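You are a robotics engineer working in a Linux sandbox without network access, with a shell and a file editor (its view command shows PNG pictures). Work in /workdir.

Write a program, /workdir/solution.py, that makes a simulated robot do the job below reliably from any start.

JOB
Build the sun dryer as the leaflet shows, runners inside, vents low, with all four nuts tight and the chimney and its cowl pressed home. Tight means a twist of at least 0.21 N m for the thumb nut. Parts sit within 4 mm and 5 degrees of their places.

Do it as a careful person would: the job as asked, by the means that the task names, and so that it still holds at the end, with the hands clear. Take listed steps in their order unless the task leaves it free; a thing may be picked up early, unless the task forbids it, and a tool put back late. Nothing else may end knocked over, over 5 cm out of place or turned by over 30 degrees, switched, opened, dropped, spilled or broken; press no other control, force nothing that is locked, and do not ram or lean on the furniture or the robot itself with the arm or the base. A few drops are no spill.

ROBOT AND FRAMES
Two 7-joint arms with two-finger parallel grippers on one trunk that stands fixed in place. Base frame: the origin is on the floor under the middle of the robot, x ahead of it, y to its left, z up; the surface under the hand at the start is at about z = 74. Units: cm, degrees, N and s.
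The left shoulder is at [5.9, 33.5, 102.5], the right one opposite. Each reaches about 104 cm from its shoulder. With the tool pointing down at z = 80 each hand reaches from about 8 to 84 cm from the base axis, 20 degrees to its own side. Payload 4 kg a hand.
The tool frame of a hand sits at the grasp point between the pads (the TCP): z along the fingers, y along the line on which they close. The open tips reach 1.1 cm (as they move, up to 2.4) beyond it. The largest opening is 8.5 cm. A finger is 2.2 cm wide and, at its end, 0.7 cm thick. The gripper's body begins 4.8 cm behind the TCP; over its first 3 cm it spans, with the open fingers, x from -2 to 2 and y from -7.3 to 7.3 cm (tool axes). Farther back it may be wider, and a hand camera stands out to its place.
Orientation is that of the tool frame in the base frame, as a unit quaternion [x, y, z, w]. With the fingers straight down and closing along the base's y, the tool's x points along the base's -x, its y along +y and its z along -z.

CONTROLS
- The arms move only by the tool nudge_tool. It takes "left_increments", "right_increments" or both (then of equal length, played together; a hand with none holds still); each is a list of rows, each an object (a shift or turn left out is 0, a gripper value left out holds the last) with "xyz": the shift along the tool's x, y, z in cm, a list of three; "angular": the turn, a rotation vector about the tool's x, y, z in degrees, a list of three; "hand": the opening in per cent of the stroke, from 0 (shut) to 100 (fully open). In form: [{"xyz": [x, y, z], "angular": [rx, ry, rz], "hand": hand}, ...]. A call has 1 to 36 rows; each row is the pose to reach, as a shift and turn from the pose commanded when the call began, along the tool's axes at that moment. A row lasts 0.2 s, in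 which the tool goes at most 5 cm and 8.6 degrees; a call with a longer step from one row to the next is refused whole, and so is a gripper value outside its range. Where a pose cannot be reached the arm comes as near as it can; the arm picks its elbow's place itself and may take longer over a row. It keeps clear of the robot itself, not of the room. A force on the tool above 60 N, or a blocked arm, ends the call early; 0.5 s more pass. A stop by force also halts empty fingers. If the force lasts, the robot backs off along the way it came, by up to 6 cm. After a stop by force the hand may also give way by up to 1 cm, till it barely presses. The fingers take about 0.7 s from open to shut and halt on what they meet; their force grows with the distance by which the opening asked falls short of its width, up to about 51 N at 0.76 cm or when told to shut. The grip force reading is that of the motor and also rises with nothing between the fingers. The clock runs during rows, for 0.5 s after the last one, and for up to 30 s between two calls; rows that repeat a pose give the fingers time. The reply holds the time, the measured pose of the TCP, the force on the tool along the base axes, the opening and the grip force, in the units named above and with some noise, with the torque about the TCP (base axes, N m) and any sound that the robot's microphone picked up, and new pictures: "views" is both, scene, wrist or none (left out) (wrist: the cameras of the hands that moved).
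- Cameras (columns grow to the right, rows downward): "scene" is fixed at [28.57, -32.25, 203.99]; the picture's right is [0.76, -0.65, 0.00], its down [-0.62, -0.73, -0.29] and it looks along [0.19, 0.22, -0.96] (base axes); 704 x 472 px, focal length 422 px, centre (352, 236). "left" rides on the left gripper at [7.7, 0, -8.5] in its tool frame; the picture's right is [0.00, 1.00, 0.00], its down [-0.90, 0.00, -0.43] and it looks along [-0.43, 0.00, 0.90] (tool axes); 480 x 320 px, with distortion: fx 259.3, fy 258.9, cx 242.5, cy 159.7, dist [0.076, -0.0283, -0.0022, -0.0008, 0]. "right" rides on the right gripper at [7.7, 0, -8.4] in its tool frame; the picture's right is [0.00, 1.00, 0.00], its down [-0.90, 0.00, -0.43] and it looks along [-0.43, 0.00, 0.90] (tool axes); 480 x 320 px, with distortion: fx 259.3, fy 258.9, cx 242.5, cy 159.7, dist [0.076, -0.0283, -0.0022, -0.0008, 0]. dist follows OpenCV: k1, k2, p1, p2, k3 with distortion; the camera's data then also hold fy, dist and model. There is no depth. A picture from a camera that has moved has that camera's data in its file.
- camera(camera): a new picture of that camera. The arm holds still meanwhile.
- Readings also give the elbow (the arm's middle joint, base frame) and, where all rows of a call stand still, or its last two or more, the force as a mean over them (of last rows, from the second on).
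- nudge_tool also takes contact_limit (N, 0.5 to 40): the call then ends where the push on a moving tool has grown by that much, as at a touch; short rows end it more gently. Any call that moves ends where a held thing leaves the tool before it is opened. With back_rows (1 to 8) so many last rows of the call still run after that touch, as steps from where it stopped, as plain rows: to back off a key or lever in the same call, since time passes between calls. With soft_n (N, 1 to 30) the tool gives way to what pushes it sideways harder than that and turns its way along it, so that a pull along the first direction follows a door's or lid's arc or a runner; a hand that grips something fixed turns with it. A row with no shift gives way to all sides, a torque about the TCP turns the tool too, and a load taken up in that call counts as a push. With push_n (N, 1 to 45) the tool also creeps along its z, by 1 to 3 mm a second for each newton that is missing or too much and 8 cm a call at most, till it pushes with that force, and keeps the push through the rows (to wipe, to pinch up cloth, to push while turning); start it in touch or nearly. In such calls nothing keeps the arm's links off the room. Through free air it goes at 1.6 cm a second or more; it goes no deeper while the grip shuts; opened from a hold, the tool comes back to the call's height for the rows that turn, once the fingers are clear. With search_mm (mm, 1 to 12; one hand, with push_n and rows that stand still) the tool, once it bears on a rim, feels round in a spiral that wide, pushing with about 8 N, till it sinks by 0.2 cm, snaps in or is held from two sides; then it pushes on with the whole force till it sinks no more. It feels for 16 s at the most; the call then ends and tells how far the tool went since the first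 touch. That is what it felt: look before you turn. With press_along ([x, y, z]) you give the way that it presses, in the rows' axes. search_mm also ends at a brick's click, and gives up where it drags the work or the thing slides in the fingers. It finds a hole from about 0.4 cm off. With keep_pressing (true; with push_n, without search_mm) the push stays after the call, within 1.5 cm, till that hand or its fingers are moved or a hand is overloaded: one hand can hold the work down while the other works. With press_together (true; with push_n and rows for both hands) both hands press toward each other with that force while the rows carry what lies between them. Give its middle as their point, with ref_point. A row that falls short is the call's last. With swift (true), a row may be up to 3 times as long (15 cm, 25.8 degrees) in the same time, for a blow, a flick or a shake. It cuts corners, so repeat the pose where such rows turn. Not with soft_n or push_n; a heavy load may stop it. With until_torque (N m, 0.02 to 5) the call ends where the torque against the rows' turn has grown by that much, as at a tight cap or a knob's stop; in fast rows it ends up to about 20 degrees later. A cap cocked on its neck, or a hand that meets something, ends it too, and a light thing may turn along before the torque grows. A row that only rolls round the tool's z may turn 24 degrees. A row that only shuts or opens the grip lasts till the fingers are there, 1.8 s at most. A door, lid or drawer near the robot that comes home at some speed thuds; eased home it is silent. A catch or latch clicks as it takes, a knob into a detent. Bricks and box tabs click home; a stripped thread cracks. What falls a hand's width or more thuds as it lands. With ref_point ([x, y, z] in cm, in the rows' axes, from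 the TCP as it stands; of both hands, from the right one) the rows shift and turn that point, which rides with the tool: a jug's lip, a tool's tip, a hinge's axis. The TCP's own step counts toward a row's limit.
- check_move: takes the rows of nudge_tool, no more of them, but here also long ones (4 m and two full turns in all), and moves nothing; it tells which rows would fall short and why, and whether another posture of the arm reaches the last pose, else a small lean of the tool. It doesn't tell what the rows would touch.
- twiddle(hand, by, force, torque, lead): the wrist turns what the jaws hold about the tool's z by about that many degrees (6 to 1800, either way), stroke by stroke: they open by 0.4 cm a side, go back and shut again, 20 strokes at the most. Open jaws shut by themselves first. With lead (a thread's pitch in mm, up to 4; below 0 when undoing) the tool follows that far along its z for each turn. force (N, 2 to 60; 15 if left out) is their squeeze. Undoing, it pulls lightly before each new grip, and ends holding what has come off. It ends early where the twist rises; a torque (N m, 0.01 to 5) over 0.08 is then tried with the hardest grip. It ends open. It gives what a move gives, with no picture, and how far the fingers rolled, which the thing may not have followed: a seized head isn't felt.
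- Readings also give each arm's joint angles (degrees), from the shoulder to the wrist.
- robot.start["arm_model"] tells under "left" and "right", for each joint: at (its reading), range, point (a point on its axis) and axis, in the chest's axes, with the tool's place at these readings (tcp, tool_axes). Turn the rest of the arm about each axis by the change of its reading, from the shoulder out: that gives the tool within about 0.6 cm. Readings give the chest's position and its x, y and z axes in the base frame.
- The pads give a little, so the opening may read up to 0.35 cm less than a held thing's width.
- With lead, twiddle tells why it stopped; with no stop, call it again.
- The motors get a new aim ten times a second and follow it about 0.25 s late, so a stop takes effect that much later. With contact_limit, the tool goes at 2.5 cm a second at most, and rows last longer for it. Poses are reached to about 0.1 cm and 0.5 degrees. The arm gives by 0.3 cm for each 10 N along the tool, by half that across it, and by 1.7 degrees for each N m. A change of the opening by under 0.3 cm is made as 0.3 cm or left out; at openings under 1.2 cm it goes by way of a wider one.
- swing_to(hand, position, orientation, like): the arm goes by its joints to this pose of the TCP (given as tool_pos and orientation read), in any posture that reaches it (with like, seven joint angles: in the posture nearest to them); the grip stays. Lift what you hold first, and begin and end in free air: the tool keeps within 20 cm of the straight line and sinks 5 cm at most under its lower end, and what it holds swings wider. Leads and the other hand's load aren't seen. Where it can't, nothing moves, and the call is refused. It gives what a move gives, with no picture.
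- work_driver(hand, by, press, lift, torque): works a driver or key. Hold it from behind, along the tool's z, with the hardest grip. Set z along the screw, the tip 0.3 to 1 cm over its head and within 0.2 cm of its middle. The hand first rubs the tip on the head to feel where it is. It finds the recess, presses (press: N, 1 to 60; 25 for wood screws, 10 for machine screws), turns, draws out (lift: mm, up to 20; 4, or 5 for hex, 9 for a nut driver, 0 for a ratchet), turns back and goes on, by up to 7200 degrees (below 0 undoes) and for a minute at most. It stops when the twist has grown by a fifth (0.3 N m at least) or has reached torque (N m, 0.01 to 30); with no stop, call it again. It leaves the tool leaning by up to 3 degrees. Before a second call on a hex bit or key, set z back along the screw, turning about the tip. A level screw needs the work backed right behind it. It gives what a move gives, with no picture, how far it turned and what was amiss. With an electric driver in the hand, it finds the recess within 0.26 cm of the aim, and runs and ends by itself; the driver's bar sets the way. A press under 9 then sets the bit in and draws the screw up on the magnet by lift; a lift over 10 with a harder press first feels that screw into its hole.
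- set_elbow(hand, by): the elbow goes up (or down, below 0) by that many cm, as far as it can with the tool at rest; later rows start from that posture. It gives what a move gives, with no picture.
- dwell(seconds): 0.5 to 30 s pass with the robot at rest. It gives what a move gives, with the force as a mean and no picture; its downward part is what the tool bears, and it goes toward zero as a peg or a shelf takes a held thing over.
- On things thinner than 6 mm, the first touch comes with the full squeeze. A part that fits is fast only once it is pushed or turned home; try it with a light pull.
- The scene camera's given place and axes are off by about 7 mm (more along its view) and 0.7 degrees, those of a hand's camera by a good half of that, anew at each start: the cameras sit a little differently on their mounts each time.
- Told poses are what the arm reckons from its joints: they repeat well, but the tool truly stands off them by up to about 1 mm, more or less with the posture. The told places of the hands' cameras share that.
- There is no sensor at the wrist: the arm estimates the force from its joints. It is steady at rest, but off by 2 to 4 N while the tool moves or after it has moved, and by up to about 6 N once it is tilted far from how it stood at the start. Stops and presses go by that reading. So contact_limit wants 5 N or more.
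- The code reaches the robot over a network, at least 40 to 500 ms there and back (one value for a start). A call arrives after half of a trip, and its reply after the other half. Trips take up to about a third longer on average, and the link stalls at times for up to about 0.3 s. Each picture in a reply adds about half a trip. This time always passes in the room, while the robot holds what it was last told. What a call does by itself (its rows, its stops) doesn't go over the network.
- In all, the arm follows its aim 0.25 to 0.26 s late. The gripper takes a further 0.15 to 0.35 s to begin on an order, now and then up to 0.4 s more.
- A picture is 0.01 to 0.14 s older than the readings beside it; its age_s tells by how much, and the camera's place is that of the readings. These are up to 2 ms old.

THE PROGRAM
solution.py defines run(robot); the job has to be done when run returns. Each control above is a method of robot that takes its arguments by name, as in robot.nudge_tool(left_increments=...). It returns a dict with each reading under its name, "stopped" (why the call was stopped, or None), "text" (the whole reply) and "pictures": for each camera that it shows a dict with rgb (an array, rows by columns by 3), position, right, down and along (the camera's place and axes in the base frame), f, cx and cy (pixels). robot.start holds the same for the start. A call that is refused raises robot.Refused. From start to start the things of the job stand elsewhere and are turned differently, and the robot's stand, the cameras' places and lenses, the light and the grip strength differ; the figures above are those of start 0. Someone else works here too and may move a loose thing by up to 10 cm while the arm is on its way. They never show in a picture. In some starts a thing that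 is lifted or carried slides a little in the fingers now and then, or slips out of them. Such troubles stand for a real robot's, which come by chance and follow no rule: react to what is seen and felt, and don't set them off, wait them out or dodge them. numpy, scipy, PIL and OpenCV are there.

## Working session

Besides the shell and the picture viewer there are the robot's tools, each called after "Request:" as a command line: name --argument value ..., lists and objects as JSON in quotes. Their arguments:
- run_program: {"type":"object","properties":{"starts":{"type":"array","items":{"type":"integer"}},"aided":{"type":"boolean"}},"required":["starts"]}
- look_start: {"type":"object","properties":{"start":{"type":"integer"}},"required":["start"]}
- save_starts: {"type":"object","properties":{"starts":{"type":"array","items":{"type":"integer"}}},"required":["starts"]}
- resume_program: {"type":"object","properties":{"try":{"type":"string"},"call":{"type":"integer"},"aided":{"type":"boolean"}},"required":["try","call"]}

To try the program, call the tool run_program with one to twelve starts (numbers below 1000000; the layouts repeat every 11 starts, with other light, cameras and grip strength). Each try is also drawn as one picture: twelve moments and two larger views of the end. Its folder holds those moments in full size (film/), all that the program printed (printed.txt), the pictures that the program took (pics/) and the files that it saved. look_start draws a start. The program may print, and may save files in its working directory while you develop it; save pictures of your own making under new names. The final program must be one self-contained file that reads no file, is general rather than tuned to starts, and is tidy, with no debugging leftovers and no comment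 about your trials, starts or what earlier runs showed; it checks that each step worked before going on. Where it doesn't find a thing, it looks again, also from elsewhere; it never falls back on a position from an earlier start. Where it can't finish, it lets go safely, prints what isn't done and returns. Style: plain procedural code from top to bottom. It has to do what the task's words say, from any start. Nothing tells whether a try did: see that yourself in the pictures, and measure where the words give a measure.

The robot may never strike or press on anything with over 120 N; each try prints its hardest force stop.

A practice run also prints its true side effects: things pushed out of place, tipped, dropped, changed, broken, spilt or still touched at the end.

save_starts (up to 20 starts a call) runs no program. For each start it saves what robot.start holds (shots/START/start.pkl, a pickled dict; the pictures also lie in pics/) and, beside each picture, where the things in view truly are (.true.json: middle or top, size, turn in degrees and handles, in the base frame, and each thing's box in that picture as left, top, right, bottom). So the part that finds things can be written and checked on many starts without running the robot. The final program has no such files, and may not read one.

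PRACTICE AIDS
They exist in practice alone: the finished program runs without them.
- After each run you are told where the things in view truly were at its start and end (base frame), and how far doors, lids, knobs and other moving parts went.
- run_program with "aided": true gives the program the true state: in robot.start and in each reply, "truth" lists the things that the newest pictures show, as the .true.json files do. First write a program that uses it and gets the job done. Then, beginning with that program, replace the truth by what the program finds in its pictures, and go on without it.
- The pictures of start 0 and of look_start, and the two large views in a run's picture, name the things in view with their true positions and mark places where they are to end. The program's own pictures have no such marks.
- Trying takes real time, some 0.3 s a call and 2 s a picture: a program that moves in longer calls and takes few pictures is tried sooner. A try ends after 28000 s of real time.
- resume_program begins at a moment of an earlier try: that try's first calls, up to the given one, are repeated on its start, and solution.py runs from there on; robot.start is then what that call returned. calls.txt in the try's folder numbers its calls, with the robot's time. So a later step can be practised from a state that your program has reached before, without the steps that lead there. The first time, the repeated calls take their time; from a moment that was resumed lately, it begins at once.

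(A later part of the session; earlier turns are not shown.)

```bash
cd /workdir; cat dev/src/50_arm.py
```

```text
# ---------------------------------------------------------------- the arms

JOINT_LIMITS = np.array([175, 126, 175, 145, 175, 117, 175.0])
MIRROR = {"left": np.eye(4), "right": np.diag([1.0, -1, 1, 1])}


def learn_arms(start):
    """Takes the shoulder's place and the links' lengths from the arm model; the right arm mirrors the left."""
    model = start["arm_model"]["left"]
    points = np.array(model["point"])
    S["shoulder"] = points[0] * [1, 1, 0] + np.array(start["chest position"]) + points[1] * Z
    S["links"] = [np.linalg.norm(a - b) for a, b in ((points[1], points[3]), (points[3], points[5]), (points[5], model["tcp"]))]


def spin(axis, degrees):
    return Rotation.from_rotvec(np.outer(degrees, axis), degrees=True).as_matrix()


def forward(hand, joints):
    """Tool poses for rows of joint angles, and the shoulder, elbow, wrist and TCP for each."""
    q = np.atleast_2d(joints)
    upper = spin(Z, -q[:, 0]) @ spin(Y, q[:, 1])
    fore = upper @ spin(Z, q[:, 2]) @ spin(Y, q[:, 3])
    tool = fore @ spin(Z, q[:, 4]) @ spin(Y, q[:, 5]) @ spin(Z, q[:, 6] + 180)
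    links = [np.tile(S["shoulder"], (len(q), 1))] + [length * axes[:, :, 2] for length, axes in zip(S["links"], (upper, fore, tool))]
    line = np.cumsum(np.stack(links, 1), 1)
    poses = np.tile(np.eye(4), (len(q), 1, 1))
    poses[:, :3, :3], poses[:, :3, 3] = tool, line[:, 3]
    return MIRROR[hand] @ poses @ MIRROR[hand], line @ MIRROR[hand][:3, :3]


@functools.lru_cache(maxsize=20000)
def postures(hand, entries):
    """Joint angles that reach the pose with these entries, for a range of elbow places, and how awkward each is."""
    pose = MIRROR[hand] @ np.reshape(entries, (4, 4)) @ MIRROR[hand]
    upper, fore, tool = S["links"]
    to_wrist = pose[:3, 3] - tool * pose[:3, 2] - S["shoulder"]
    reach = np.linalg.norm(to_wrist)
    if not 25 < reach < upper + fore - 0.6:
        return np.zeros((0, 7)), np.zeros(0)
    bend = np.degrees(np.arccos((reach ** 2 - upper ** 2 - fore ** 2) / (2 * upper * fore)))
    lift = np.arccos((upper ** 2 + reach ** 2 - fore ** 2) / (2 * upper * reach))
    up, inward, ahead = frame(np.zeros(3), to_wrist, Z)[:3, :3].T
    swivel = np.arange(-10, 76, 5.0)
    elbow = np.cos(lift) * ahead + np.sin(lift) * (np.outer(np.cos(np.radians(swivel)), up) - np.outer(np.sin(np.radians(swivel)), inward))
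    q1, q2 = -np.degrees(np.arctan2(elbow[:, 1], elbow[:, 0])), np.degrees(np.arccos(elbow[:, 2]))
    axes = spin(Z, -q1) @ spin(Y, q2)
    forearm = np.einsum("nji,nj->ni", axes, to_wrist - upper * elbow)
    q3, q4 = np.degrees(np.arctan2(forearm[:, 1], forearm[:, 0])), np.full(len(swivel), bend)
    wrist = (axes @ spin(Z, q3) @ spin(Y, q4)).transpose(0, 2, 1) @ pose[:3, :3] @ np.diag([-1, -1, 1])
    q = np.c_[q1, q2, q3, q4, np.degrees(np.c_[np.arctan2(wrist[:, 1, 2], wrist[:, 0, 2]), np.arccos(wrist[:, 2, 2].clip(-1, 1)),
                                               np.arctan2(wrist[:, 2, 1], -wrist[:, 2, 0])])]
    room = np.c_[JOINT_LIMITS - np.abs(q), q[:, 5] - 5, q[:, 3] - 5]
    cost = ((swivel - 10) / 40) ** 2 + (np.maximum(0, 1 - room / [25, 20, 25, 20, 40, 20, 45, 25, 30]) ** 2).sum(1) * 3
    cost += max(0, (16 + np.degrees(lift) - angle(to_wrist, Z)) / 10) ** 2  # an upright upper arm may flip over
    fine = (room > 5).all(1)
    return q[fine], cost[fine]


def best_posture(hand, pose, near=None):
    """The easiest joint angles for the pose (close to near, if given) and their cost; None if it is out of reach."""
    q, cost = postures(hand, tuple(pose.round(4).flat))
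    if near is not None and len(q):
        cost = cost + 1e3 * (np.abs(q - near).max(1) > 100)
    return (q[cost.argmin()], cost.min()) if len(q) and cost.min() < 1e3 else (None, np.inf)


def strain(hand, poses):
    """How awkward the arm is at worst along these neighbouring poses; infinite where it cannot follow them."""
    q, worst = None, 0
    for pose in poses:
        q, cost = best_posture(hand, pose, q)
        worst = max(worst, cost)
        if q is None:
            break
    return worst


def command(name, **arguments):
    try:
        reply = getattr(S["robot"], name)(**arguments)
    except S["robot"].Refused as refusal:
        raise Trouble(f"{name} was refused: {refusal}") from None
    if "left_tool_pos" in reply:
        S["readings"] = reply
    S["heard"] += reply["text"].partition("heard:")[2].partition("\n")[0]
    return reply


def reading(hand, name):
    return np.array(S["readings"][f"{hand}_{name}"], float)


def opening_of(hand):
    return float(reading(hand, "grip_width"))


def tool_pose(hand):
    pose = shift(reading(hand, "tool_pos"))
    pose[:3, :3] = Rotation.from_quat(reading(hand, "orientation")).as_matrix()
    return pose


def held(hand):
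    return next((thing for thing in S["things"] if thing.get("hand") == hand), None)


def where(thing):
    return tool_pose(thing["hand"]) @ thing["pose"] if thing.get("hand") else thing["pose"]


def gap_between(pose_a, shape_a, pose_b, shape_b):
    """The distance between two shapes, if it is under a few cm."""
    gap = 99
    relative = inv(pose_a) @ pose_b
    for move, mine, theirs in ((relative, shape_a, shape_b), (inv(relative), shape_b, shape_a)):
        points = apply(move, theirs["points"])
        near = ((points > mine["points"].min(0) - 4) & (points < mine["points"].max(0) + 4)).all(1)
        if near.any():
            gap = min(gap, distances(points[near], mine["solids"]).min())
    return gap


def clearance(hand, pose, width, load=None, ignore=(), with_other_hand=False):
    """The room that the hand, and a load given as (pose in the tool, shape), have at this pose."""
    obstacles = [(where(thing), thing["shape"]) for thing in without(S["things"], ignore) if thing.get("hand") != hand]
    if with_other_hand:
        obstacles.append((tool_pose(OTHER[hand]), hand_shape(opening_of(OTHER[hand]))))
    middles = np.array([apply(place, body["bounds"][0, :3]) for place, body in obstacles])
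    halves = np.array([np.abs(place[:3, :3]) @ body["bounds"][0, 3:6] for place, body in obstacles])
    gap = 99
    for place, body in [(pose, hand_shape(width))] + ([(pose @ load[0], load[1])] if load else []):
        points = apply(place, body["points"])
        low, high = points.min(0), points.max(0)
        gap = min(gap, low[2] - S["table"])
        for i in np.flatnonzero(((middles - halves < high + 3) & (middles + halves > low - 3)).all(1)):
            gap = min(gap, gap_between(place, body, *obstacles[i]))
    return gap


def room_from_other_arm(hand, joints, other_joints=None):
    """Roughly the least gap between this arm, at any of these postures, and the other one, as it stands or as given."""
    def beads(side, q):
        poses, line = forward(side, q)
        points = [line[:, i] + (line[:, i + 1] - line[:, i]) * share for i in range(3) for share in (0.25, 0.5, 0.75, 1)]
        points += [poses[:, :3, :] @ point for point in ((6, 0, -10, 1), (4, 0, -16, 1), (0, 3.5, -5, 1), (0, -3.5, -5, 1))]
        return np.concatenate(points)
    mine, theirs = beads(hand, joints), beads(OTHER[hand], reading(OTHER[hand], "joint angles") if other_joints is None else other_joints)
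    return np.linalg.norm(mine[:, None] - theirs[None], axis=2).min() - 11


def between(start, goal, step=4.0, degrees=7.5):
    """Poses in even steps along the straight way; the last is the goal."""
    distance, turned = apart(start, goal)
    count = int(max(1, np.ceil(distance / step), np.ceil(turned / degrees)))
    way = rotvec(inv(start) @ goal)
    return [shift((goal[:3, 3] - start[:3, 3]) * i / count) @ start @ turn(way, i / count) for i in range(1, count + 1)]


def follow(hand, poses, width=None, **options):
    """Runs the tool through the poses. Gives the reason if it was stopped on the way."""
    while len(poses):
        back = inv(tool_pose(hand))
        poses = [pose for a, b in zip([tool_pose(hand)] + poses, poses) for pose in between(a, b, 4.9, 8.4)]
        rows = []
        for pose in poses[:36]:
            if rows and np.linalg.norm(rotvec(back @ pose)) > 165:
                break
            rows.append({"xyz": (back @ pose)[:3, 3].tolist(), "angular": rotvec(back @ pose).tolist()})
            if width is not None:
                rows[-1]["hand"] = float(np.clip(100 * width / FULL_OPENING, 0, 100))
        stopped = command("nudge_tool", **{hand + "_increments": rows}, **options)["stopped"]
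        if stopped:
            return stopped
        poses = poses[len(rows):]
    return None


def move(hand, goal, step=4.0, degrees=7.5, **options):
    return follow(hand, between(tool_pose(hand), goal, step, degrees), **options)


def set_opening(hand, width):
    move(hand, tool_pose(hand), width=width)
    return opening_of(hand)


def joint_way(hand, start, start_joints, goal, goal_joints):
    """Tool poses in row-sized steps as the joints go evenly from one posture to the other, and those postures."""
    shares = np.linspace(0, 1, 241)
    joints = start_joints + np.outer(shares, goal_joints - start_joints)
    poses, _ = forward(hand, joints)
    slip = inv(poses[0]) @ start
    travel = np.linalg.norm(np.diff(poses[:, :3, 3], axis=0), axis=1) / 4.3
    turning = Rotation.from_matrix(poses[:-1, :3, :3].transpose(0, 2, 1) @ poses[1:, :3, :3]).magnitude() / np.radians(7.6)
    progress = np.r_[0, np.cumsum(np.maximum(travel, turning))]
    count = int(progress[-1] + apart(poses[0], start)[0] / 2) + 1
    picks = np.minimum(np.searchsorted(progress, progress[-1] * np.arange(1, count) / count), 240)
    return [poses[i] @ twist(untwist(slip) * (1 - shares[i])) for i in picks] + [goal], joints[list(picks) + [240]]


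def overhead(hand, pose, height, joints):
    """A pose above this one at that height, drawn in toward the shoulder as far as need be, and its posture."""
    if pose[2, 3] >= height:
        return pose, joints
    inward = (apply(MIRROR[hand], S["shoulder"]) - pose[:3, 3]) * [1, 1, 0]
    for pull in (0, 2, 4, 7, 10, 14):
        above = shift(unit(inward) * pull) @ raised(pose, height - pose[2, 3])
        q, _ = best_posture(hand, above, joints)
        if q is not None:
            return above, q
    return None, None


def paced(hand, poses, width, load, needed):
    """The way through the poses, with short steps where there is little room; None if there is less than needed."""
    legs, room = list(zip(poses, poses[1:])), []
    for a, b in legs:
        room.append(min(clearance(hand, pose, width, load, with_other_hand=True) for pose in between(a, b, 2.5, 5)))
        if room[-1] < needed:
            return None
    return [pose for i, (a, b) in enumerate(legs) for pose in (between(a, b, 1.5, 4) if min(room[max(i - 1, 0):i + 2]) < 3 else [b])]


def plan_way(hand, goal, width):
    """A free way to the goal: the poses up, across and down, the posture across and the room left to the other arm."""
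    start, start_joints = tool_pose(hand), reading(hand, "joint angles")
    goal_joints, _ = best_posture(hand, goal)
    if goal_joints is None:
        return None
    if start_joints[1] < 0 and abs(start_joints[2]) > 90:
        start_joints[:3] = start_joints[0] % 360 - 180, -start_joints[1], start_joints[2] % 360 - 180
    thing = held(hand)
    load = (thing["pose"], thing["shape"]) if thing else None
    room = np.array([clearance(hand, end, width, load) for end in (start, goal)])
    highest = max(start[2, 3], goal[2, 3])
    heights = [0, highest] + [z for z in S["table"] + np.arange(14, 46, 3.0) if z > highest + 1]
    for margin, height in itertools.product((2.0, 0.2), heights):
        needed = np.minimum(margin, room - 0.15)
        (first, q1), (second, q2) = overhead(hand, start, height, start_joints), overhead(hand, goal, height, goal_joints)
        if first is None or second is None or (load and height < highest):
            continue
        across, joints = joint_way(hand, first, q1, second, q2)
        across = paced(hand, [first] + across, width, load, 2.0)
        up = across and ([] if first is start else paced(hand, [start] + between(start, first), width, load, needed[0]))
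        down = across and ([] if second is goal else paced(hand, [second] + between(second, goal), width, load, needed[1]))
        if up is not None and down is not None:
            return (up, across, down), q2, room_from_other_arm(hand, np.vstack([joints, goal_joints]))
    return None


def travel(hand, goal, width=None, make_way=True):
    """Takes the tool to the goal, round everything that is known; the other arm makes way if it has to."""
    if twisted(hand) and not held(hand):
        park(hand)
    if width and width < opening_of(hand) - 0.5 and clearance(hand, goal, opening_of(hand)) < 2:
        set_opening(hand, width)
    widest = max(opening_of(hand), width or 0)
    plan = plan_way(hand, goal, widest)
    if (plan is None or plan[2] < 4) and make_way and not parked(OTHER[hand]):
        park(OTHER[hand])
        plan = plan_way(hand, goal, widest)
    if plan is None or plan[2] < 0:
        raise Trouble(f"no free way for the {hand} hand")
    (up, across, down), posture, _ = plan
    stopped = follow(hand, up + across + down, width)
    if not stopped and not arrived(hand, goal):
        stopped = swing(hand, across[-1], posture) or follow(hand, down)
    if stopped or not arrived(hand, goal):
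        raise Trouble(f"the {hand} hand did not get there ({stopped})")


def arrived(hand, goal):
    distance, turned = apart(tool_pose(hand), goal)
    return distance < 0.6 and turned < 2


def twisted(hand):
    """Whether the elbow has wandered far from where the plans take it to be."""
    planned, _ = best_posture(hand, tool_pose(hand))
    return planned is not None and abs(planned[2] - reading(hand, "joint angles")[2]) > 65


def swing(hand, goal, posture):
    return command("swing_to", hand=hand, position=goal[:3, 3].tolist(), like=posture.tolist(),
                   orientation=Rotation.from_matrix(goal[:3, :3]).as_quat().tolist())["stopped"]


def parking_place(hand):
    return apply(MIRROR[hand], (48, 46, S["table"] + 32))


def parked(hand):
    return np.linalg.norm(tool_pose(hand)[:3, 3] - parking_place(hand)) < 3


def park(hand):
    """Puts the hand high up on its own side, turned no more than it need be."""
    roll = reading(hand, "joint angles")[6]
    choices = [shift(parking_place(hand)) @ turn(Z, yaw) @ DOWN for yaw in range(0, 360, 20)]
    choices = [(pose, *best_posture(hand, pose)) for pose in choices]
    goal = min(choices, key=lambda c: np.inf if c[1] is None else c[2] + abs(c[1][6] - roll) / 90)[0]
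    plan = plan_way(hand, goal, opening_of(hand))
    if plan is None:
        move(hand, raised(tool_pose(hand), 8), contact_limit=12)
        plan = plan_way(hand, goal, opening_of(hand))
    if plan is None or follow(hand, sum(plan[0], [])) or ((twisted(hand) or not arrived(hand, goal)) and swing(hand, goal, plan[1])):
        raise Trouble(f"the {hand} hand cannot get out of the way")


def photo(hand):
    picture = command("camera", camera=hand)["pictures"][hand]
    S["last shot"][hand] = make_shot(hand, picture, {side: tool_pose(side) for side in HANDS}, {side: opening_of(side) for side in HANDS})
    return S["last shot"][hand]


def viewpoint(hand, target, distance, yaw, dip):
    """The tool pose from which the hand's camera looks at the target, heading by yaw and dip degrees downward."""
    axes = (turn(Z, yaw) @ turn(Y, dip))[:3, :3]
    return frame(target - distance * axes[:, 0], axes[:, 0], axes[:, 1]) @ inv(S["mount"][hand])


def begin(robot):
    start = robot.start
    S.update(robot=robot, readings=start, things=[], table=74.0, heard="")
    learn_arms(start)
    S["mount"] = {hand: inv(tool_pose(hand)) @ told_pose(start["pictures"][hand]) for hand in HANDS}
    S["mount error"] = {hand: np.eye(4) for hand in HANDS}
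    S["last shot"] = {}
    S["green"] = {hand: np.array([98.0, 122, 95]) for hand in HANDS}
```

```bash
cd /workdir; cat dev/src/70_handling.py dev/src/75_placing.py
```

```text
# ---------------------------------------------------------------- taking and handing over

IN_FINGERS = (0.3, 0.02, 0.3, 0.15, 2, 0.15)  # how far a thing may be from where it was gripped


def look_before_grasp(hand, thing, grasp):
    """Hovers at the grasp and takes a shot."""
    pick = as_taken(thing) @ grasp.pose
    behind = shift(3.4 * way_out(thing, pick)) @ pick
    hover, _ = overhead(hand, behind, behind[2, 3] + (8.6 if thing["kind"] in FLAT_PARTS else 3.6), None)
    if hover is None:
        raise Trouble(f"the {thing['kind']} is out of reach")
    roomy = (width for width in (FULL_OPENING, 6.5) if all(clearance(hand, raised(hover, up), width) > 1.5 for up in (0, 4, 8)))
    travel(hand, hover, next(roomy, grasp.opening))
    return photo(hand)


def grip(hand, thing, grasp):
    """Closes the fingers on the thing, which has just been measured."""
    aim = as_taken(thing) @ grasp.pose
    goal, back = shift((where(thing) - as_taken(thing))[:3, 3] * [1, 1, 0]) @ aim, way_out(thing, aim)
    down = aim @ shift(0, max(room_beside(hand, thing, grasp))[1], 0)
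    move(hand, shift(3.4 * back) @ down, step=1.5, width=grasp.opening)
    if move(hand, down, step=0.45, contact_limit=9) and apart(tool_pose(hand), down)[0] > 0.4:
        move(hand, shift(4 * back) @ tool_pose(hand))
        raise Trouble(f"the fingers met something on their way to the {thing['kind']}")
    if apart(tool_pose(hand), goal)[0] > 0.12:
        move(hand, goal, step=0.3)
    off = inv(tool_pose(hand)) @ goal
    gripped = set_opening(hand, 0)
    if not grasp.width - 0.4 < gripped < grasp.opening - 2 * grasp.play + 0.3:
        set_opening(hand, grasp.opening)
        move(hand, shift(4 * back) @ tool_pose(hand))
        raise Trouble(f"the fingers closed to {gripped} cm on the {thing['kind']}")
    thing.update(hand=hand, pose=twist(untwist(off) * [1, 0, 1, 0, 1, 0]) @ inv(grasp.settled), width=grasp.width, watched=[])


def draw_rack_nearer(wall):
    """If the other walls are hard to reach, slides and turns their rack a little by the wall that is held."""
    rack, hand = wall["rack"], wall["hand"]
    load = [thing for thing in S["things"] if thing.get("rack") is rack and thing is not wall] + [rack]
    if len(load) < 2 or rack.get("drawn"):
        return
    centre, choices = rack["pose"][:3, 3], []
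    for pull, yaw in itertools.product((0, 1.5, 3), range(-20, 21, 5)):
        moves = [shift(centre - share * pull * X) @ turn(Z, share * yaw) @ shift(-centre) for share in (0.5, 1)]
        last = {**load[-2], "pose": shift(0.7, 0, 0) @ moves[1] @ load[-2]["pose"]}
        cost = min(pick_cost(side, last, grasp) for side in HANDS for grasp in grasps(last["kind"]))
        cost += (pull > 0 or yaw != 0) * (2 + pull / 4 + abs(yaw) / 20) + 0.2 * strain(hand, [step @ tool_pose(hand) for step in moves])
        choices.append((cost, moves))
    for cost, moves in sorted(choices, key=lambda choice: choice[0]):
        if cost == np.inf or np.allclose(moves[1], np.eye(4)):
            return
        if all(gap_between(step @ where(a), a["shape"], where(b), b["shape"]) > 0.8
               for step in moves for a in load + [wall] for b in without(S["things"], load + [wall])):
            before = tool_pose(hand)
            move(hand, moves[1] @ before, step=0.25, degrees=1.2, contact_limit=15)
            for thing in load:
                thing.update(pose=tool_pose(hand) @ inv(before) @ thing["pose"], drawn=True)
            return


def lift(thing, floor):
    """Lifts a thing that has been gripped clear of the height at which it lay."""
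    racked = "rack" in thing
    if racked and thing["kind"] != "post":
        draw_rack_nearer(thing)
    thing["taken from"] = where(thing), thing.pop("rack", None)
    rise = 3.6 * where(thing)[:3, 2] if racked else (3.6 + max(0, floor - lowest_point(thing))) * Z
    move(thing["hand"], shift(rise) @ tool_pose(thing["hand"]), step=0.9)
    check_grip(thing)


def still_held(thing):
    return opening_of(thing["hand"]) > thing["width"] - 0.35


def check_grip(thing):
    if not still_held(thing):
        raise Trouble(f"the {thing['kind']} has left the fingers")


def pick_up(thing, hand, grasp):
    """Measures the thing from close by and, if it is where it was taken to be, grips and lifts it."""
    thing["failed"] = thing.get("failed", []) + [(hand, grasp)]
    shots, expected = [look_before_grasp(hand, thing, grasp)], thing["pose"]
    measure(shots, thing)
    log('pre-grasp',thing['kind'],'%.2f'%thing['seen'],thing['shown'],untwist(inv(expected)@thing['pose'])*K6)
    if thing["seen"] < (0.8 if "wall" in thing["kind"] else 0.65):
        thing["pose"] = expected
        shots += filter(None, [look_at([thing], middle_of([thing]), [hand], (22, 30), (45, 60), shots)])
        measure(shots, thing)
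        log('second look %.2f'%thing['seen'],thing['shown'],untwist(inv(expected)@thing['pose'])*K6)
        if thing["seen"] < 0.6:
            thing["pose"] = expected
            find_again(thing, middle_of([thing]), shots)
            raise Trouble(f"the {thing['kind']} was not where it had been")
        look_before_grasp(hand, thing, grasp)
    if pick_cost(hand, thing, grasp) == np.inf or room_to_take(hand, thing, grasp) < 0.05 or apart(thing["pose"], expected)[1] > 45:
        thing["failed"].pop()
        raise Trouble(f"the {thing['kind']} has to be taken in another way")
    floor, S["heard"] = lowest_point(thing), ""
    grip(hand, thing, grasp)
    thing["failed"].pop()
    lift(thing, floor)


def follow_slide(shots, thing):
    """Finds how the thing sits in the fingers, even if it has slid or turned in them; a stray wall may also be the other way round."""
    pads = shift(0, 0, finger_tip(thing["width"]) - 1)
    others = without(S["things"], [thing])
    middle = shift(0, 0, WALL_HEIGHT / 2)
    flips = [0 * X, X, Y, Z] if "stray" in thing and "wall" in thing["kind"] else [0 * X]
    trials = []
    for pitch, x, z in itertools.product(sorted(range(-42, 43, 7), key=abs), (0, -0.8, 0.8), (0, 0.8, -0.8)):
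        for flip in flips:
            pose = shift(x, 0, z) @ pads @ turn(Y, pitch) @ inv(pads) @ thing["pose"] @ middle @ turn(flip, 180) @ inv(middle)
            trials.append({**thing, "pose": pose})
            fit(shots, [([trials[-1]], IN_FINGERS)], others, (10, 7, 4, 3, 2, 1.5))
        if trials[0]["seen"] > 0.75 or (abs(pitch) > 7 and max(trial["seen"] for trial in trials) > 0.7):
            break
    thing.update(max(trials, key=lambda trial: merit(trial) + 6 * (trial is trials[0])))


def hand_over(thing, task):
    """Passes the thing to the other hand in the air, for a grasp that is of more use."""
    giver, taker, hold = thing["hand"], OTHER[thing["hand"]], inv(thing["pose"])
    way = exchange(thing, giver, hold, thing["width"], takeovers(thing, task))
    if not way:
        raise Trouble(f"the {thing['kind']} cannot be handed over")
    grasp = way[2]
    log('HANDOVER',thing['kind'],giver,'%.1f'%way[0],angle(hold[:3,2],grasp.pose[:3,2]))
    if not parked(taker):
        park(taker)
    travel(giver, meeting(thing, giver, hold, thing["width"], grasp)[1] @ hold)
    check_grip(thing)
    if thing["kind"] not in SMALL_PARTS:
        follow_slide([photo(giver), *filter(None, [look_at([thing], middle_of([thing]), [taker], dips=(0, 25, 50))])], thing)
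        log('shown %.2f'%thing['seen'],untwist(thing['pose']@hold)*K6)
        if apart(inv(thing["pose"]), hold)[0] > 1.5 or apart(inv(thing["pose"]), hold)[1] > 12:
            return
    travel(taker, where(thing) @ grasp.pose @ shift(0, 0, -STANDOFF), FULL_OPENING, make_way=False)
    shots, before = [photo(taker)], thing["pose"]
    fit(shots, [([thing], (0.3, 0.3, 0.3, 0.5, 1.5, 0.5))], S["things"], (9, 7, 5, 3, 2, 1.5))
    log('offered %.2f'%thing['seen'],thing['shown'],untwist(thing['pose']@inv(before))*K6)
    check_grip(thing)
    width = thing["width"]
    try:
        grip(taker, thing, grasp)
    except Trouble:
        move(taker, tool_pose(taker) @ shift(0, 0, -STANDOFF))
        raise
    set_opening(giver, width + SPARE)
    move(giver, tool_pose(giver) @ shift(0, 0, -4), step=1.0)
    move(giver, tool_pose(giver) @ shift(0, 0, 4 - STANDOFF))
    check_grip(thing)
    park(giver)


def withdraw(hand, width):
    set_opening(hand, width)
    move(hand, shift(-2 * tool_pose(hand)[:3, 2] + 3 * Z) @ tool_pose(hand), step=1.5)


def let_go(thing):
    hand = thing["hand"]
    thing.update(pose=where(thing), hand=None)
    withdraw(hand, thing["width"] + SPARE)


# ---------------------------------------------------------------- placing

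HOVER = 3.0  # how far over its entry a part is held to be measured
DRYER = (0.1, 0.1, 0.04, 0.05, 0.05, 0.3)
SEATED = 0.25  # how far above its place a part may end
PROUD = {"nut": 0.55, "chimney": 0.2, "cowl": 0.15}  # how far above it these rest till they are turned or pressed home
NUT_TORQUE, NUT_TIGHT, THREAD_PITCH, PRESS_FORCE = 0.4, 0.28, 0.1, 45


def measure_dryer(shots, groups):
    """Measures where the dryer stands, as the first shot's hand reckons it, together with other groups of things."""
    fit(shots, [(built(), DRYER)] + groups, S["things"], (8, 6, 4, 3, 2, 1.5), (0.1, 0.1, 0.1, 0.2, 0.2, 0.2))
    if share_seen(built()) < 0.4:
        log('dryer seen',share_seen(built()))
        find_dryer_again(shots)
        raise Trouble("the dryer was not where it had been")


def measure_in_hand(thing, host, target):
    """Measures how the thing sits in the fingers and where the dryer stands, with the other hand looking on."""
    hand = thing["hand"]
    shots = [photo(hand)]
    if thing["kind"] != "nut":
        middle = (middle_of([thing]) + target[:3, 3]) / 2
        shots += filter(None, [look_at([thing, host], middle, [OTHER[hand]], dips=(25, 40, 55), taken=thing["watched"])])
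        thing["watched"] += shots[1:]
    check_grip(thing)
    inner = [part for part in built() if part["kind"] in INNER_PARTS]
    for shot in shots:
        shot["disregard"] = built() if shot is shots[0] and len(shots) > 1 and thing["kind"] in FLAT_PARTS else inner
    expected = thing["pose"]
    log('' if (before:=(thing["pose"], host["pose"])) else '',end='')
    follow_slide(shots, thing)
    measure_dryer(shots, [([thing], IN_FINGERS)] + [([host], (0.05, 0.05, 0.03, 0.3, 0.3, 0.2))] * (host is not S["base"]))
    log('in hand',len(shots),'%.2f'%thing['seen'],thing['shown'],untwist(thing['pose']@inv(before[0]))*K6,'host %.2f all %.2f'%(host['seen'],share_seen(built())),untwist(inv(before[1])@host['pose'])*K6)
    if thing["seen"] < 0.45 and thing["shown"] > 40:
        raise Trouble(f"it is not to be seen how the {thing['kind']} sits in the fingers")
    if apart(thing["pose"], expected)[1] > 12:
        raise Trouble(f"the {thing['kind']} has turned in the fingers")


def has_swung(thing):
    """Whether a large part has caught and turned in the fingers, as the other hand sees it. It will then keep off that end."""
    if thing["kind"] in ("post", *SMALL_PARTS) or not thing["watched"]:
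        return False
    shot, before, upright = photo(OTHER[thing["hand"]]), thing["pose"], where(thing)[:3, 2]
    shot["wobble"] = thing["watched"][-1]["wobble"]
    follow_slide([shot], thing)
    log('peek %.2f'%thing['seen'],untwist(thing['pose']@inv(before))*K6)
    if thing["seen"] < 0.5 or apart(thing["pose"], before)[1] < 1.4:
        thing["pose"] = before
        return False
    thing["aside"] = shift(0.1 * unit((where(thing)[:3, 2] - upright) * [1, 1, 0])) @ thing.get("aside", np.eye(4))
    return True


def height_over(thing, target):
    return (where(thing) - target)[2, 3]


def pressing(hand, force):
    return {"push_n": force, "press_along": (tool_pose(hand)[:3, :3].T @ -Z).tolist()}


def press(hand, force, rows=2, **options):
    command("nudge_tool", **{hand + "_increments": [{}] * rows}, **pressing(hand, force), **options)


def lower(thing, target, entry):
    """Lowers the thing into its place; a small one feels for the way in if it catches."""
    hand = thing["hand"]
    goal = thing.get("aside", np.eye(4)) @ target @ inv(thing["pose"])
    caught = move(hand, raised(goal, entry + 0.5), step=0.5, contact_limit=9)
    caught = caught or move(hand, raised(goal, max(entry - 1.3, 0.1)), step=0.2, contact_limit=7) or has_swung(thing)
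    if not caught and move(hand, raised(goal, -0.1), step=0.5, contact_limit=9) and height_over(thing, target) > 1:
        move(hand, raised(goal, -0.1), step=0.3, contact_limit=7)
    check_grip(thing)
    log('lowered',caught,untwist(inv(target)@where(thing))*K6)
    if height_over(thing, target) > SEATED and thing["kind"] in ("post", *SMALL_PARTS):
        press(hand, 14, search_mm=3)
        log('searched',untwist(inv(target)@where(thing))*K6)
    if height_over(thing, target) > SEATED:
        move(hand, raised(tool_pose(hand), entry + HOVER - height_over(thing, target)), step=1.0)
        raise Trouble(f"the {thing['kind']} did not go in")


def sits_at(thing, target):
    """Whether the thing has been found in this place; it then counts as built in."""
    kind = thing["kind"]
    near = (np.abs(thing["pose"] - target)[:3, 3] < (0.35, 0.35, 0.65 if kind in FLAT_PARTS else 0.35)).all()
    if near and tipped(thing) < 3 and (kind in SMALL_PARTS or apart(thing["pose"], target)[1] < 5):
        thing.update(placed=True, pose=frame(np.r_[thing["pose"][:2, 3], target[2, 3]], Z, thing["pose"][:3, 0]))
        thing.update({"proud": PROUD[kind]} if kind in PROUD else {})
    return thing.get("placed", False)


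def confirm(thing, target, hand, least_seen=0.5):
    """Checks in a picture or two that the thing, out of the fingers, sits in its place."""
    shots = [photo(hand)]
    for _ in range(2):
        thing["pose"] = target @ turn(Z, heading(inv(target) @ thing["pose"]))
        fit(shots, [([thing], (0.2, 0.2, 0.2, 1, 1, 2))], S["things"], (6, 4, 3, 2, 1.5))
        log('placed %.2f'%thing['seen'],thing['kind'],thing['shown'],untwist(inv(target)@where(thing))*K6)
        if thing["seen"] > least_seen and sits_at(thing, target):
            return True
        shots += filter(None, [look_at([thing], middle_of([thing]), [hand], (22, 30), (45, 60), shots)])
    return False


def reach_down(point, width):
    """Brings the better placed hand, fingers down, to where its finger tips are at the point. Gives that hand."""
    options = []
    for hand, yaw in itertools.product(HANDS, range(0, 360, 30)):
        pose = shift(point + finger_tip(width) * Z) @ turn(Z, yaw) @ DOWN
        cost = strain(hand, [pose, raised(pose, -3)])
        if cost < np.inf and not crosses(hand, pose):
            roll = best_posture(hand, pose)[0][6] - reading(hand, "joint angles")[6]
            options.append((cost + apart(pose, tool_pose(hand))[0] / 20 + abs(roll) / 90, hand, pose))
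    if not options:
        raise Trouble("the place is out of reach from above")
    _, hand, pose = min(options, key=lambda option: option[0])
    if not parked(OTHER[hand]):
        park(OTHER[hand])
    travel(hand, pose, width)
    return hand


def bears_twist(hand):
    """Grips hard and turns on in small steps. Says whether the nut holds against that as a tight one does."""
    idle = command("dwell", seconds=0.5)[hand + "_wrist_torque"][2]
    set_opening(hand, 0)
    step = {hand + "_increments": [{"angular": [0, 0, 3]}] * 4}
    return any(command("nudge_tool", **step)[hand + "_wrist_torque"][2] - idle > NUT_TIGHT for _ in range(4))


def spin_nut(hand, nut, degrees):
    """Turns the nut by up to so many degrees and keeps count of them. Gives the reason if it stopped early."""
    sign = int(np.sign(degrees))
    reply = command("twiddle", hand=hand, by=degrees, lead=10 * sign * THREAD_PITCH, torque=NUT_TORQUE if sign > 0 else 2 * NUT_TORQUE)
    nut["turned"] = nut.get("turned", 0) + sign * abs(reply["fingers rolled"])
    return reply["stopped"]


def tighten(nut):
    """Turns a nut that has been set on its stud, from straight above, till it bears the twist."""
    width = GRIPS["nut"][2]
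    hand = reach_down(nut["pose"][:3, 3] + 4 * Z, width + SPARE)
    measure_dryer([photo(hand)], [([nut], (0.1, 0.1, 0.1, 0.1, 0.1, 20))])
    log('nut seen %.2f'%nut['seen'],nut['pose'][:3,3])
    goal = frame(nut["pose"][:3, 3] + (0.45 + finger_tip(width)) * Z, -Z, tool_pose(hand)[:3, 0])
    if move(hand, goal, step=0.45, contact_limit=9):
        withdraw(hand, width + SPARE)
        raise Trouble("the fingers met something on their way to the nut")
    for _ in range(6):
        stopped = spin_nut(hand, nut, 1080)
        if opening_of(hand) < width - 0.5:
            nut.update(placed=False, turned=0)
            break
        if stopped and bears_twist(hand):
            if nut["turned"] > 0.6 * 360 * nut["proud"] / THREAD_PITCH:
                nut["pose"] = raised(frame(nut["pose"][:3, 3], Z, tool_pose(hand)[:3, 0]), -nut.pop("proud"))
                break
            spin_nut(hand, nut, -360)  # it bound too early, so it sits askew on the thread
    withdraw(hand, width + SPARE)
    if "proud" in nut:
        raise Trouble("the nut did not come tight")


def press_home(thing):
    """Presses on a push fit from above, with a finger on either side of its middle, till it is heard to snap in."""
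    if "snap" not in S["heard"]:
        top = apply(thing["pose"], thing["shape"]["points"])[:, 2].max()
        hand = reach_down(np.r_[thing["pose"][:2, 3], top + 2.5], 2.1)
        above = tool_pose(hand)
        if not move(hand, raised(above, -4.5), step=0.3, contact_limit=6):
            thing["placed"] = False
        elif "snap" not in S["heard"]:
            press(hand, PRESS_FORCE, rows=8)
        follow(hand, [above, raised(above, 3)])
    if "snap" not in S["heard"]:
        raise Trouble(f"the {thing['kind']} did not snap in")
    thing["pose"] = raised(thing["pose"], -thing.pop("proud"))
```

```bash
cd /workdir; cat dev/src/80_steps.py dev/src/60_survey.py; cat dev/plan_all.py
```

```text
# ---------------------------------------------------------------- the job

def corner_places(z):
    return [shift(SOCKET_X * x, SOCKET_Y * y, z) @ turn(Z, 90 * i) for i, (x, y) in enumerate(CORNERS)]


# The leaflet's steps: the part, what takes it, its places on that, and how far it goes in.
STEPS = (
    ("post", "base", corner_places(0), TENON),
    ("end wall", "base", [shift(SOCKET_X * x, 0, 0) @ turn(Z, 90 * x) for x in (1, -1)], WALL_HEIGHT),
    ("vented wall", "base", [shift(0, SOCKET_Y * y, 0) for y in (1, -1)], WALL_HEIGHT),
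    ("heat plate", "base", [np.eye(4)], WALL_HEIGHT),
    ("screen", "base", [shift(0, 0, RUNNER_TOP)], WALL_HEIGHT - RUNNER_TOP),
    ("screen", "base", [shift(0, 0, RUNNER_TOP + SCREEN_HEIGHT)], WALL_HEIGHT - RUNNER_TOP - SCREEN_HEIGHT),
    ("lid", "base", [shift(0, 0, WALL_HEIGHT)], STUD),
    ("nut", "base", corner_places(WALL_HEIGHT + LID_THICKNESS), STUD - LID_THICKNESS),
    ("chimney", "lid", [shift(LID_HOLES, 0, LID_THICKNESS)], SPIGOT),
    ("thermometer", "lid", [shift(-LID_HOLES, 0, LID_THICKNESS - STEM)], STEM),
    ("cowl", "chimney", [shift(0, 0, CHIMNEY_HEIGHT - PLUG)], PLUG),
)
REPEATS = {"post": 360, "end wall": 360, "vented wall": 180, "heat plate": 180, "screen": 180, "lid": 360}  # the rest are round
STEEPEST = {"post": 95, "nut": 48, "chimney": 95, "cowl": 22, "thermometer": 32}  # how far the hand may lean as it puts these in
TRIES = 9  # for each part


def loose(kind):
    return [thing for thing in S["things"] if thing["kind"] == kind and not thing.get("placed")]


def fetch(kind, task):
    """Gets a part of this kind into a hand, if possible in such a way that it can go straight to its place."""
    if not loose(kind) and not search_table(kind):
        raise Trouble(f"no {kind} is to be found")
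    parts = [part for part in loose(kind) if "stray" in part] or loose(kind)[:1 if "wall" in kind else None]
    for plan in (transfer, pick_to_hand_over):
        if ways := [(way, part) for part in parts if (way := plan(part, task))]:
            way, thing = min(ways, key=lambda choice: choice[0][0])
            log('PLAN',kind,plan.__name__,way[1],'%.1f slant %.0f'%(way[0],slant(as_taken(thing)@way[2].pose)),way[2][2:])
            pick_up(thing, *way[1:3])
            return thing
    if "rack" not in parts[0]:
        slide_free(parts[0])
    find_again(parts[0], middle_of(parts[:1]))
    raise Trouble(f"there is no way to take the {kind} to its place")


def install(kind, host, places, entry):
    """Puts a part of this kind into one of the places."""
    proud = PROUD.get(kind, 0)
    task = {"targets": [host["pose"] @ raised(place, proud) @ turn(Z, yaw) for place in places for yaw in range(0, 360, REPEATS.get(kind, 45))],
            "rise": entry + HOVER, "steepest": STEEPEST.get(kind, 55)}
    if any(sits_at(part, target) for part in loose(kind) if not part.get("hand") and part["seen"] > 0.6 for target in task["targets"]):
        return
    thing = next((part for part in loose(kind) if part.get("hand")), None) or fetch(kind, task)
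    for _ in range(4):
        if way := placing(thing["hand"], thing, inv(thing["pose"]), thing["width"], task, slack=10):
            break
        hand_over(thing, task)
    else:
        raise Trouble(f"the {kind} cannot be brought into a grasp that serves")
    hand, place, thing["target"] = thing["hand"], inv(host["pose"]) @ way[1], way[1]
    travel(hand, raised(way[1] @ inv(thing["pose"]), entry - proud + HOVER))
    measure_in_hand(thing, host, way[1])
    lower(thing, host["pose"] @ place, entry - proud)
    let_go(thing)
    if not confirm(thing, host["pose"] @ place, hand):
        thing["stray"] = True
        raise Trouble(f"the {kind} does not sit right")


def take_stock():
    """Looks for a thing that has left the fingers: in its place, if it was right over that, and else round about."""
    for hand in HANDS:
        thing = held(hand)
        if thing and not still_held(thing):
            thing.update(hand=None, pose=where(thing))
            middle, (old_pose, rack), target = middle_of([thing]), thing["taken from"], thing.pop("target", None)
            if target is not None and np.linalg.norm((thing["pose"] - target)[:2, 3]) < 1.5:
                withdraw(hand, thing["width"] + SPARE)
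                if confirm(thing, target, hand, 0.65):
                    continue
            thing.update(pose=old_pose, **({"rack": rack} if rack else {}))
            find_again(thing, middle)


def vacant(kind, host, places):
    taken = [thing["pose"] for thing in built() if thing["kind"] == kind and "proud" not in thing]
    return [place for place in places if all(apart(host["pose"] @ place, pose)[0] > 1.5 for pose in taken)]


def advance(kind, host, places, entry):
    """Turns or presses home the part that was put in last, if it needs that; else puts in the next one."""
    take_stock()
    unfinished = [thing for thing in built() if "proud" in thing]
    if not unfinished:
        install(kind, host, vacant(kind, host, places), entry)
    elif kind == "nut":
        tighten(unfinished[0])
    else:
        press_home(unfinished[0])


def build(steps):
    """Does the steps in their order, as far as it can. Gives the parts that are not built in."""
    for number, (kind, host_kind, places, entry) in enumerate(steps):
        host, failures = next(thing for thing in built() if thing["kind"] == host_kind), collections.Counter()
        while left := len(vacant(kind, host, places)):
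            try:
                advance(kind, host, places, entry)
            except Trouble as trouble:
                print(trouble)
                log('TROUBLE',trouble)
                failures[left] += 1
                if failures[left] == TRIES:
                    return [kind] * left + [later[0] for later in steps[number + 1:] for _ in later[2]]
        log('STEP DONE',kind); checkpoint(str(number+len(STEPS)-len(steps)+1))
    return []


def set_down(thing):
    """Sets down a thing that is held, where it came from or else where there is room."""
    hand, level = thing["hand"], raised(where(thing), S["table"] - lowest_point(thing))
    load, places = (thing["pose"], thing["shape"]), [(0, thing["taken from"][0])]
    places += [(20, shift(np.r_[x, y, 0] - level[:3, 3] * [1, 1, 0]) @ level) for x in range(32, 75, 6) for y in range(-60, 45, 6)]
    options = [(cost + strain(hand, [place @ inv(thing["pose"])]), raised(place, 4) @ inv(thing["pose"])) for cost, place in places]
    if way := roomiest(options, lambda pose: not crosses(hand, pose) and clearance(hand, pose, thing["width"] + SPARE, load) - 0.2):
        travel(hand, way[1])
        move(hand, raised(way[1], -4), step=0.4, contact_limit=7)
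        let_go(thing)


def put_away(hand):
    """Empties the hand and takes it clear of everything."""
    try:
        if held(hand) and still_held(held(hand)):
            set_down(held(hand))
        park(hand)
    except Trouble as trouble:
        print(trouble)


def run(robot):
    begin(robot)
    missing = [step[0] for step in STEPS for _ in step[2]]
    for _ in range(2):
        try:
            survey()
        except Trouble as trouble:
            print(trouble)
        else:
            log('SURVEY DONE'); inventory(); checkpoint('0')
            missing = build(STEPS)
            break
    for hand in HANDS:
        put_away(hand)
    print("Not built in: " + ", ".join(missing) if missing else "The sun dryer is built.")
# ---------------------------------------------------------------- the survey

# Views for the left hand: the point looked at, distance, heading and dip. The right hand has them mirrored.
MIDLINE = -10
VIEWS = (((50, 2), 44, 0, 75), ((72, 16), 44, 0, 65), ((66, 44), 46, 35, 70), ((43, 44), 46, 45, 85), ((34, 14), 46, 30, 90))
BASE_VIEWS = ((34, 110, 88), (32, 190, 80))
STEADY = (0.05, 0.05, 0.05, 0.1, 0.1, 0.1)  # how far a camera may be from where its arm reckons


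def virtual_shot(hand, pose):
    """A shot as the hand would take it from this pose, without the picture."""
    tools = {hand: pose, OTHER[hand]: tool_pose(OTHER[hand])}
    return {**S["last shot"][hand], "told": pose @ S["mount"][hand], "tools": tools, "wobble": np.eye(4),
            "widths": {hand: FULL_OPENING, OTHER[hand]: opening_of(OTHER[hand])}}


def insight(shot, thing):
    """A logarithmic measure of how well the shot pins the thing down."""
    points, tangents, _ = visible_edges(shot, thing, S["things"])
    sights = apply(inv(pose_in(shot, thing)), eye_pose(shot)[:3, 3]) - points
    normals = unit(np.cross(tangents, sights)) * 30 / np.linalg.norm(sights, axis=1, keepdims=True)
    return np.linalg.slogdet(normals.T @ normals + 0.3 * np.eye(3))[1] / 3


def best_views(hand, subjects, target, distances, dips, taken=()):
    """Tool poses from which the hand sees much of the subjects, the best first; unlike the views already taken."""
    views = []
    for distance, dip, yaw in itertools.product(distances, dips, range(0, 360, 30)):
        pose = viewpoint(hand, target, distance, yaw, dip)
        joints, cost = best_posture(hand, pose)
        if joints is None or room_from_other_arm(hand, joints) < 5 or clearance(hand, pose, FULL_OPENING) < 2.5:
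            continue
        shot = virtual_shot(hand, pose)
        sight = unit(target - eye_pose(shot)[:3, 3])
        novelty = min([40] + [angle(sight, target - eye_pose(other)[:3, 3]) for other in taken])
        trip = max(apart(pose, tool_pose(hand))[0] / 4, abs(joints[6] - reading(hand, "joint angles")[6]) / 8)
        views.append((np.mean([insight(shot, subject) for subject in subjects]) + novelty / 30 - 0.1 * cost - 0.012 * trip, pose))
    return sorted(views, key=lambda view: -view[0])


def look_at(subjects, target, hands=HANDS, distances=(28, 38), dips=(45, 65, 90), taken=()):
    """A shot of the subjects by a free hand; None if no hand gets a view."""
    views = [(merit, hand, pose) for hand in hands if not held(hand) for merit, pose in best_views(hand, subjects, target, distances, dips, taken)[:3]]
    for _, hand, pose in sorted(views, key=lambda view: -view[0]):
        try:
            travel(hand, pose, FULL_OPENING, make_way=False)
            return photo(hand)
        except Trouble:
            pass
    return None


def around(point, radius):
    return point[0] - radius, point[0] + radius, point[1] - radius, point[1] + radius


def sweep(hand, views):
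    shots = []
    for point, distance, yaw, dip in views:
        try:
            travel(hand, viewpoint(hand, np.r_[point, S["table"]], distance, yaw * MIRROR[hand][1, 1], dip), FULL_OPENING)
            shots.append(photo(hand))
        except Trouble:
            pass
    return shots


def sweep_table(hand):
    return sweep(hand, [((x, MIDLINE + y * MIRROR[hand][1, 1]), *rest) for (x, y), *rest in VIEWS])


def find_base(shots):
    """Finds the base, with its x to the robot's right, and by it how the cameras truly sit on the hands."""
    base = make_thing("base", shift(0, 0, S["table"] + BASE_HEIGHT))
    for move, _ in matches(shots, [base], [], WORK_AREA, range(-180, 0, 4), 1):
        base["pose"] = move @ base["pose"]
        fit(shots, [([base], (1, 1, 0.03, 0.1, 0.1, 3))], [], (12, 8, 5, 3, 2, 2), STEADY, (0.4, 0.4, 0.4, 1, 1, 1))
    if base.get("seen", 0) < 0.7:
        raise Trouble("the base is not to be seen")
    return base


def standing(kind, y=0.0, z=0.0, lean=0.0):
    return make_thing(kind, shift(0, y, S["table"] + z) @ turn(X, lean))


def kit():
    """The things to be found, as rigid groups, in the order in which they are best searched for."""
    posts = [standing("post", y, 2.6) for y in (-7.8, -2.6, 2.6, 7.8)]
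    walls = [standing("end wall", y, 0.8, -3) for y in (5.1, 1.7)] + [standing("vented wall", y, 0.8) for y in (-1.7, -5.1)]
    return ([[standing(kind)] for kind in ("lid", "heat plate", "screen", "screen", "leaflet")] + [posts, walls]
            + [[standing(kind)] for kind in ("nut stand", "block", "nut", "nut", "nut", "nut", "chimney", "cowl", "thermometer")])


def add_rack(row):
    """Adds the rack in which a row of things stands, and measures each of them by itself."""
    along = (row[0]["pose"] - row[-1]["pose"])[:3, 3]
    feet = np.mean([thing["pose"][:3, 3] for thing in row], 0)
    rack = make_thing(row[0]["kind"].split()[-1] + " rack", frame(np.r_[feet[:2], S["table"]], Z, np.cross(along, Z)))
    for thing in row:
        thing["rack"] = rack
    S["things"].append(rack)


def find(group, shots):
    """Finds a group of things in the shots, or failing that in closer ones, and adds it to what is known."""
    found = locate(shots, group)
    if found and group[0]["kind"] in SMALL_PARTS and group[0]["seen"] < 0.6:
        locate_stray(shots, group[0], around(middle_of(group), 8))
    if len(group) > 1:
        for move, _ in matches(shots, group, S["things"], WORK_AREA, range(0, 360, 6), 1):
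            guess = group if found else [{**thing, "pose": move @ thing["pose"]} for thing in group]
            S["things"] += guess
            for _ in range(0 if found and group[0]["certainty"] > 0.9 else 2):
                shots += filter(None, [look_at(guess, middle_of(guess), dips=(55, 70), taken=shots[-1:])])
                found = False
            S["things"] = without(S["things"], guess)
            found = found or locate(shots, group, around(middle_of(guess), 8))
    if found:
        S["things"] += group
        if len(group) > 1:
            add_rack(group)
            for thing in group:
                measure(shots, thing)
    return found


def survey():
    """Looks the table over with both hands and notes what stands where."""
    S["things"] = [{"kind": "unknown", "shape": shape(box(*WORK_AREA, 0, 17)), "pose": shift(0, 0, S["table"])}]
    shots = []
    for hand in HANDS:
        shots += sweep_table(hand)
        find_table(shots)
        centre = matches(shots, [make_thing("base", shift(0, 0, S["table"] + BASE_HEIGHT))], [], WORK_AREA, range(0, 180, 6), 1)
        shots += sweep(hand, [(move[:2, 3], *view) for move, _ in centre for view in BASE_VIEWS])
    S["things"] = [find_base(shots)]
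    S["base"] = S["things"][0]
    S["base"]["placed"] = True
    for group in kit():
        find(group, shots)


def built():
    return [thing for thing in S["things"] if thing.get("placed")]


def find_dryer_again(shots):
    """Looks for the dryer round about where it stood."""
    shots, middle = list(shots), middle_of(built())
    for distances in ((26, 34), (34, 42), (44,)):
        shots += filter(None, [look_at(built(), middle, distances=distances, dips=(50, 65, 85), taken=shots)])
        if len(shots) > 1 and locate(shots, built(), around(middle, 14)):
            return


def found_at_ease(shots, thing, area):
    """Whether the shots show the thing as it lay, or slid elsewhere in the area, with its rack if it stands in one."""
    rack, before = thing.get("rack"), thing["pose"]
    if measure(shots, thing) > 0.75:
        return True
    thing["pose"] = before
    row = [other for other in S["things"] if rack and other.get("rack") is rack] or [thing]
    poses = [other["pose"] for other in row]
    if locate(shots, row, area) and measure(shots, thing) > 0.75:
        if rack:
            moved = thing["pose"] @ inv(before) @ rack["pose"]
            rack["pose"] = frame(np.r_[moved[:2, 3], S["table"]], Z, moved[:3, 0])
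        return True
    for other, pose in zip(row, poses):
        other["pose"] = pose
    return False


def find_again(thing, middle, shots=()):
    """Looks for a thing that has fallen or been moved, round about the middle. Says whether it was found; if not it is forgotten."""
    places = [middle] + [middle + 10 * way for way in EIGHT_WAYS if inside_table(middle + 10 * way) > 0]
    markers = [make_thing("nut", shift(*place[:2], floor_under(place, S["things"]))) for place in places]
    shots, before, closer, found = list(shots), thing["pose"], False, False
    for _ in range(5):
        subjects = [thing] if closer else [marker for marker in markers if sum(insight(shot, marker) > 0 for shot in shots) < 2] or markers
        shots += filter(None, [look_at(subjects, middle_of(subjects), distances=(30, 40), dips=(50, 65, 85), taken=shots)])
        if len(shots) > 1:
            if found := found_at_ease(shots, thing, around(middle, 18)):
                break
            found = locate_stray(shots, thing, around(middle, 20))
            if found and closer and thing["seen"] > 0.65:
                break
            closer = found
    log('FOUND AGAIN' if found else 'LOST',thing['kind'],len(shots),'%.2f'%thing.get('seen',0),thing['pose'][:3,3],'tip %.0f'%tipped(thing),'stray' in thing)
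    if apart(before, thing["pose"])[0] > 1:
        thing["failed"] = []
    if not found:
        S["things"] = without(S["things"], [thing])
    elif not among(thing, S["things"]):
        S["things"].append(thing)
    return found


def search_table(kind):
    """Looks all over the table for a part of this kind, with one hand after the other, then closely round the dryer."""
    shots, thing = [], {**standing(kind), "stray": True}
    for hand in HANDS:
        if not held(hand):
            shots += sweep_table(hand)
            if shots and find([thing], shots):
                return True
    if shots and locate_stray(shots, thing, WORK_AREA) and find_again(thing, middle_of([thing])):
        return True
    return find_again(thing, middle_of([S["base"]]))


exec(open('/workdir/dev/tools.py').read())
import time
def mktask(kind,host,places,entry):
    proud=PROUD.get(kind,0)
    return {"targets": [host["pose"] @ raised(place, proud) @ turn(Z, yaw) for place in places for yaw in range(0, 360, REPEATS.get(kind, 45))],"rise": entry + HOVER, "steepest": STEEPEST.get(kind, 55)}
def try_plan(kind,task,parts):
    t0=time.time()
    for plan in (transfer,pick_to_hand_over):
        if ways:=[(way,part) for part in parts if (way:=plan(part,task))]:
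            way,thing=min(ways,key=lambda c:c[0][0])
            return thing,way,'%s%s %.1f/%.0f/%.0fs'%('H:' if plan is not transfer else '',way[1][0],way[0],slant(as_taken(thing)@way[2].pose),time.time()-t0)
    return parts[0],None,'NONE %.0fs'%(time.time()-t0)
def advance_to(upto,verbose=False):
    out=[]
    for kind,hk,places,entry in STEPS[:upto]:
        host=next(t for t in built() if t['kind']==hk); out.append(kind[:4]+':')
        while (v:=vacant(kind,host,places)) and loose(kind):
            task=mktask(kind,host,v,entry); parts=loose(kind)[:1 if 'wall' in kind else None]
            thing,way,txt=try_plan(kind,task,parts) if verbose else (parts[0],None,''); out.append(txt)
            thing.update(pose=way[3] if way and len(way)>3 else task['targets'][0],placed=True); thing.pop('rack',None)
    return ' '.join(out)
if __name__=='__main__':
    for n in map(int,sys.argv[1:]):
        state(n); print(n,advance_to(11,True),flush=True)
```

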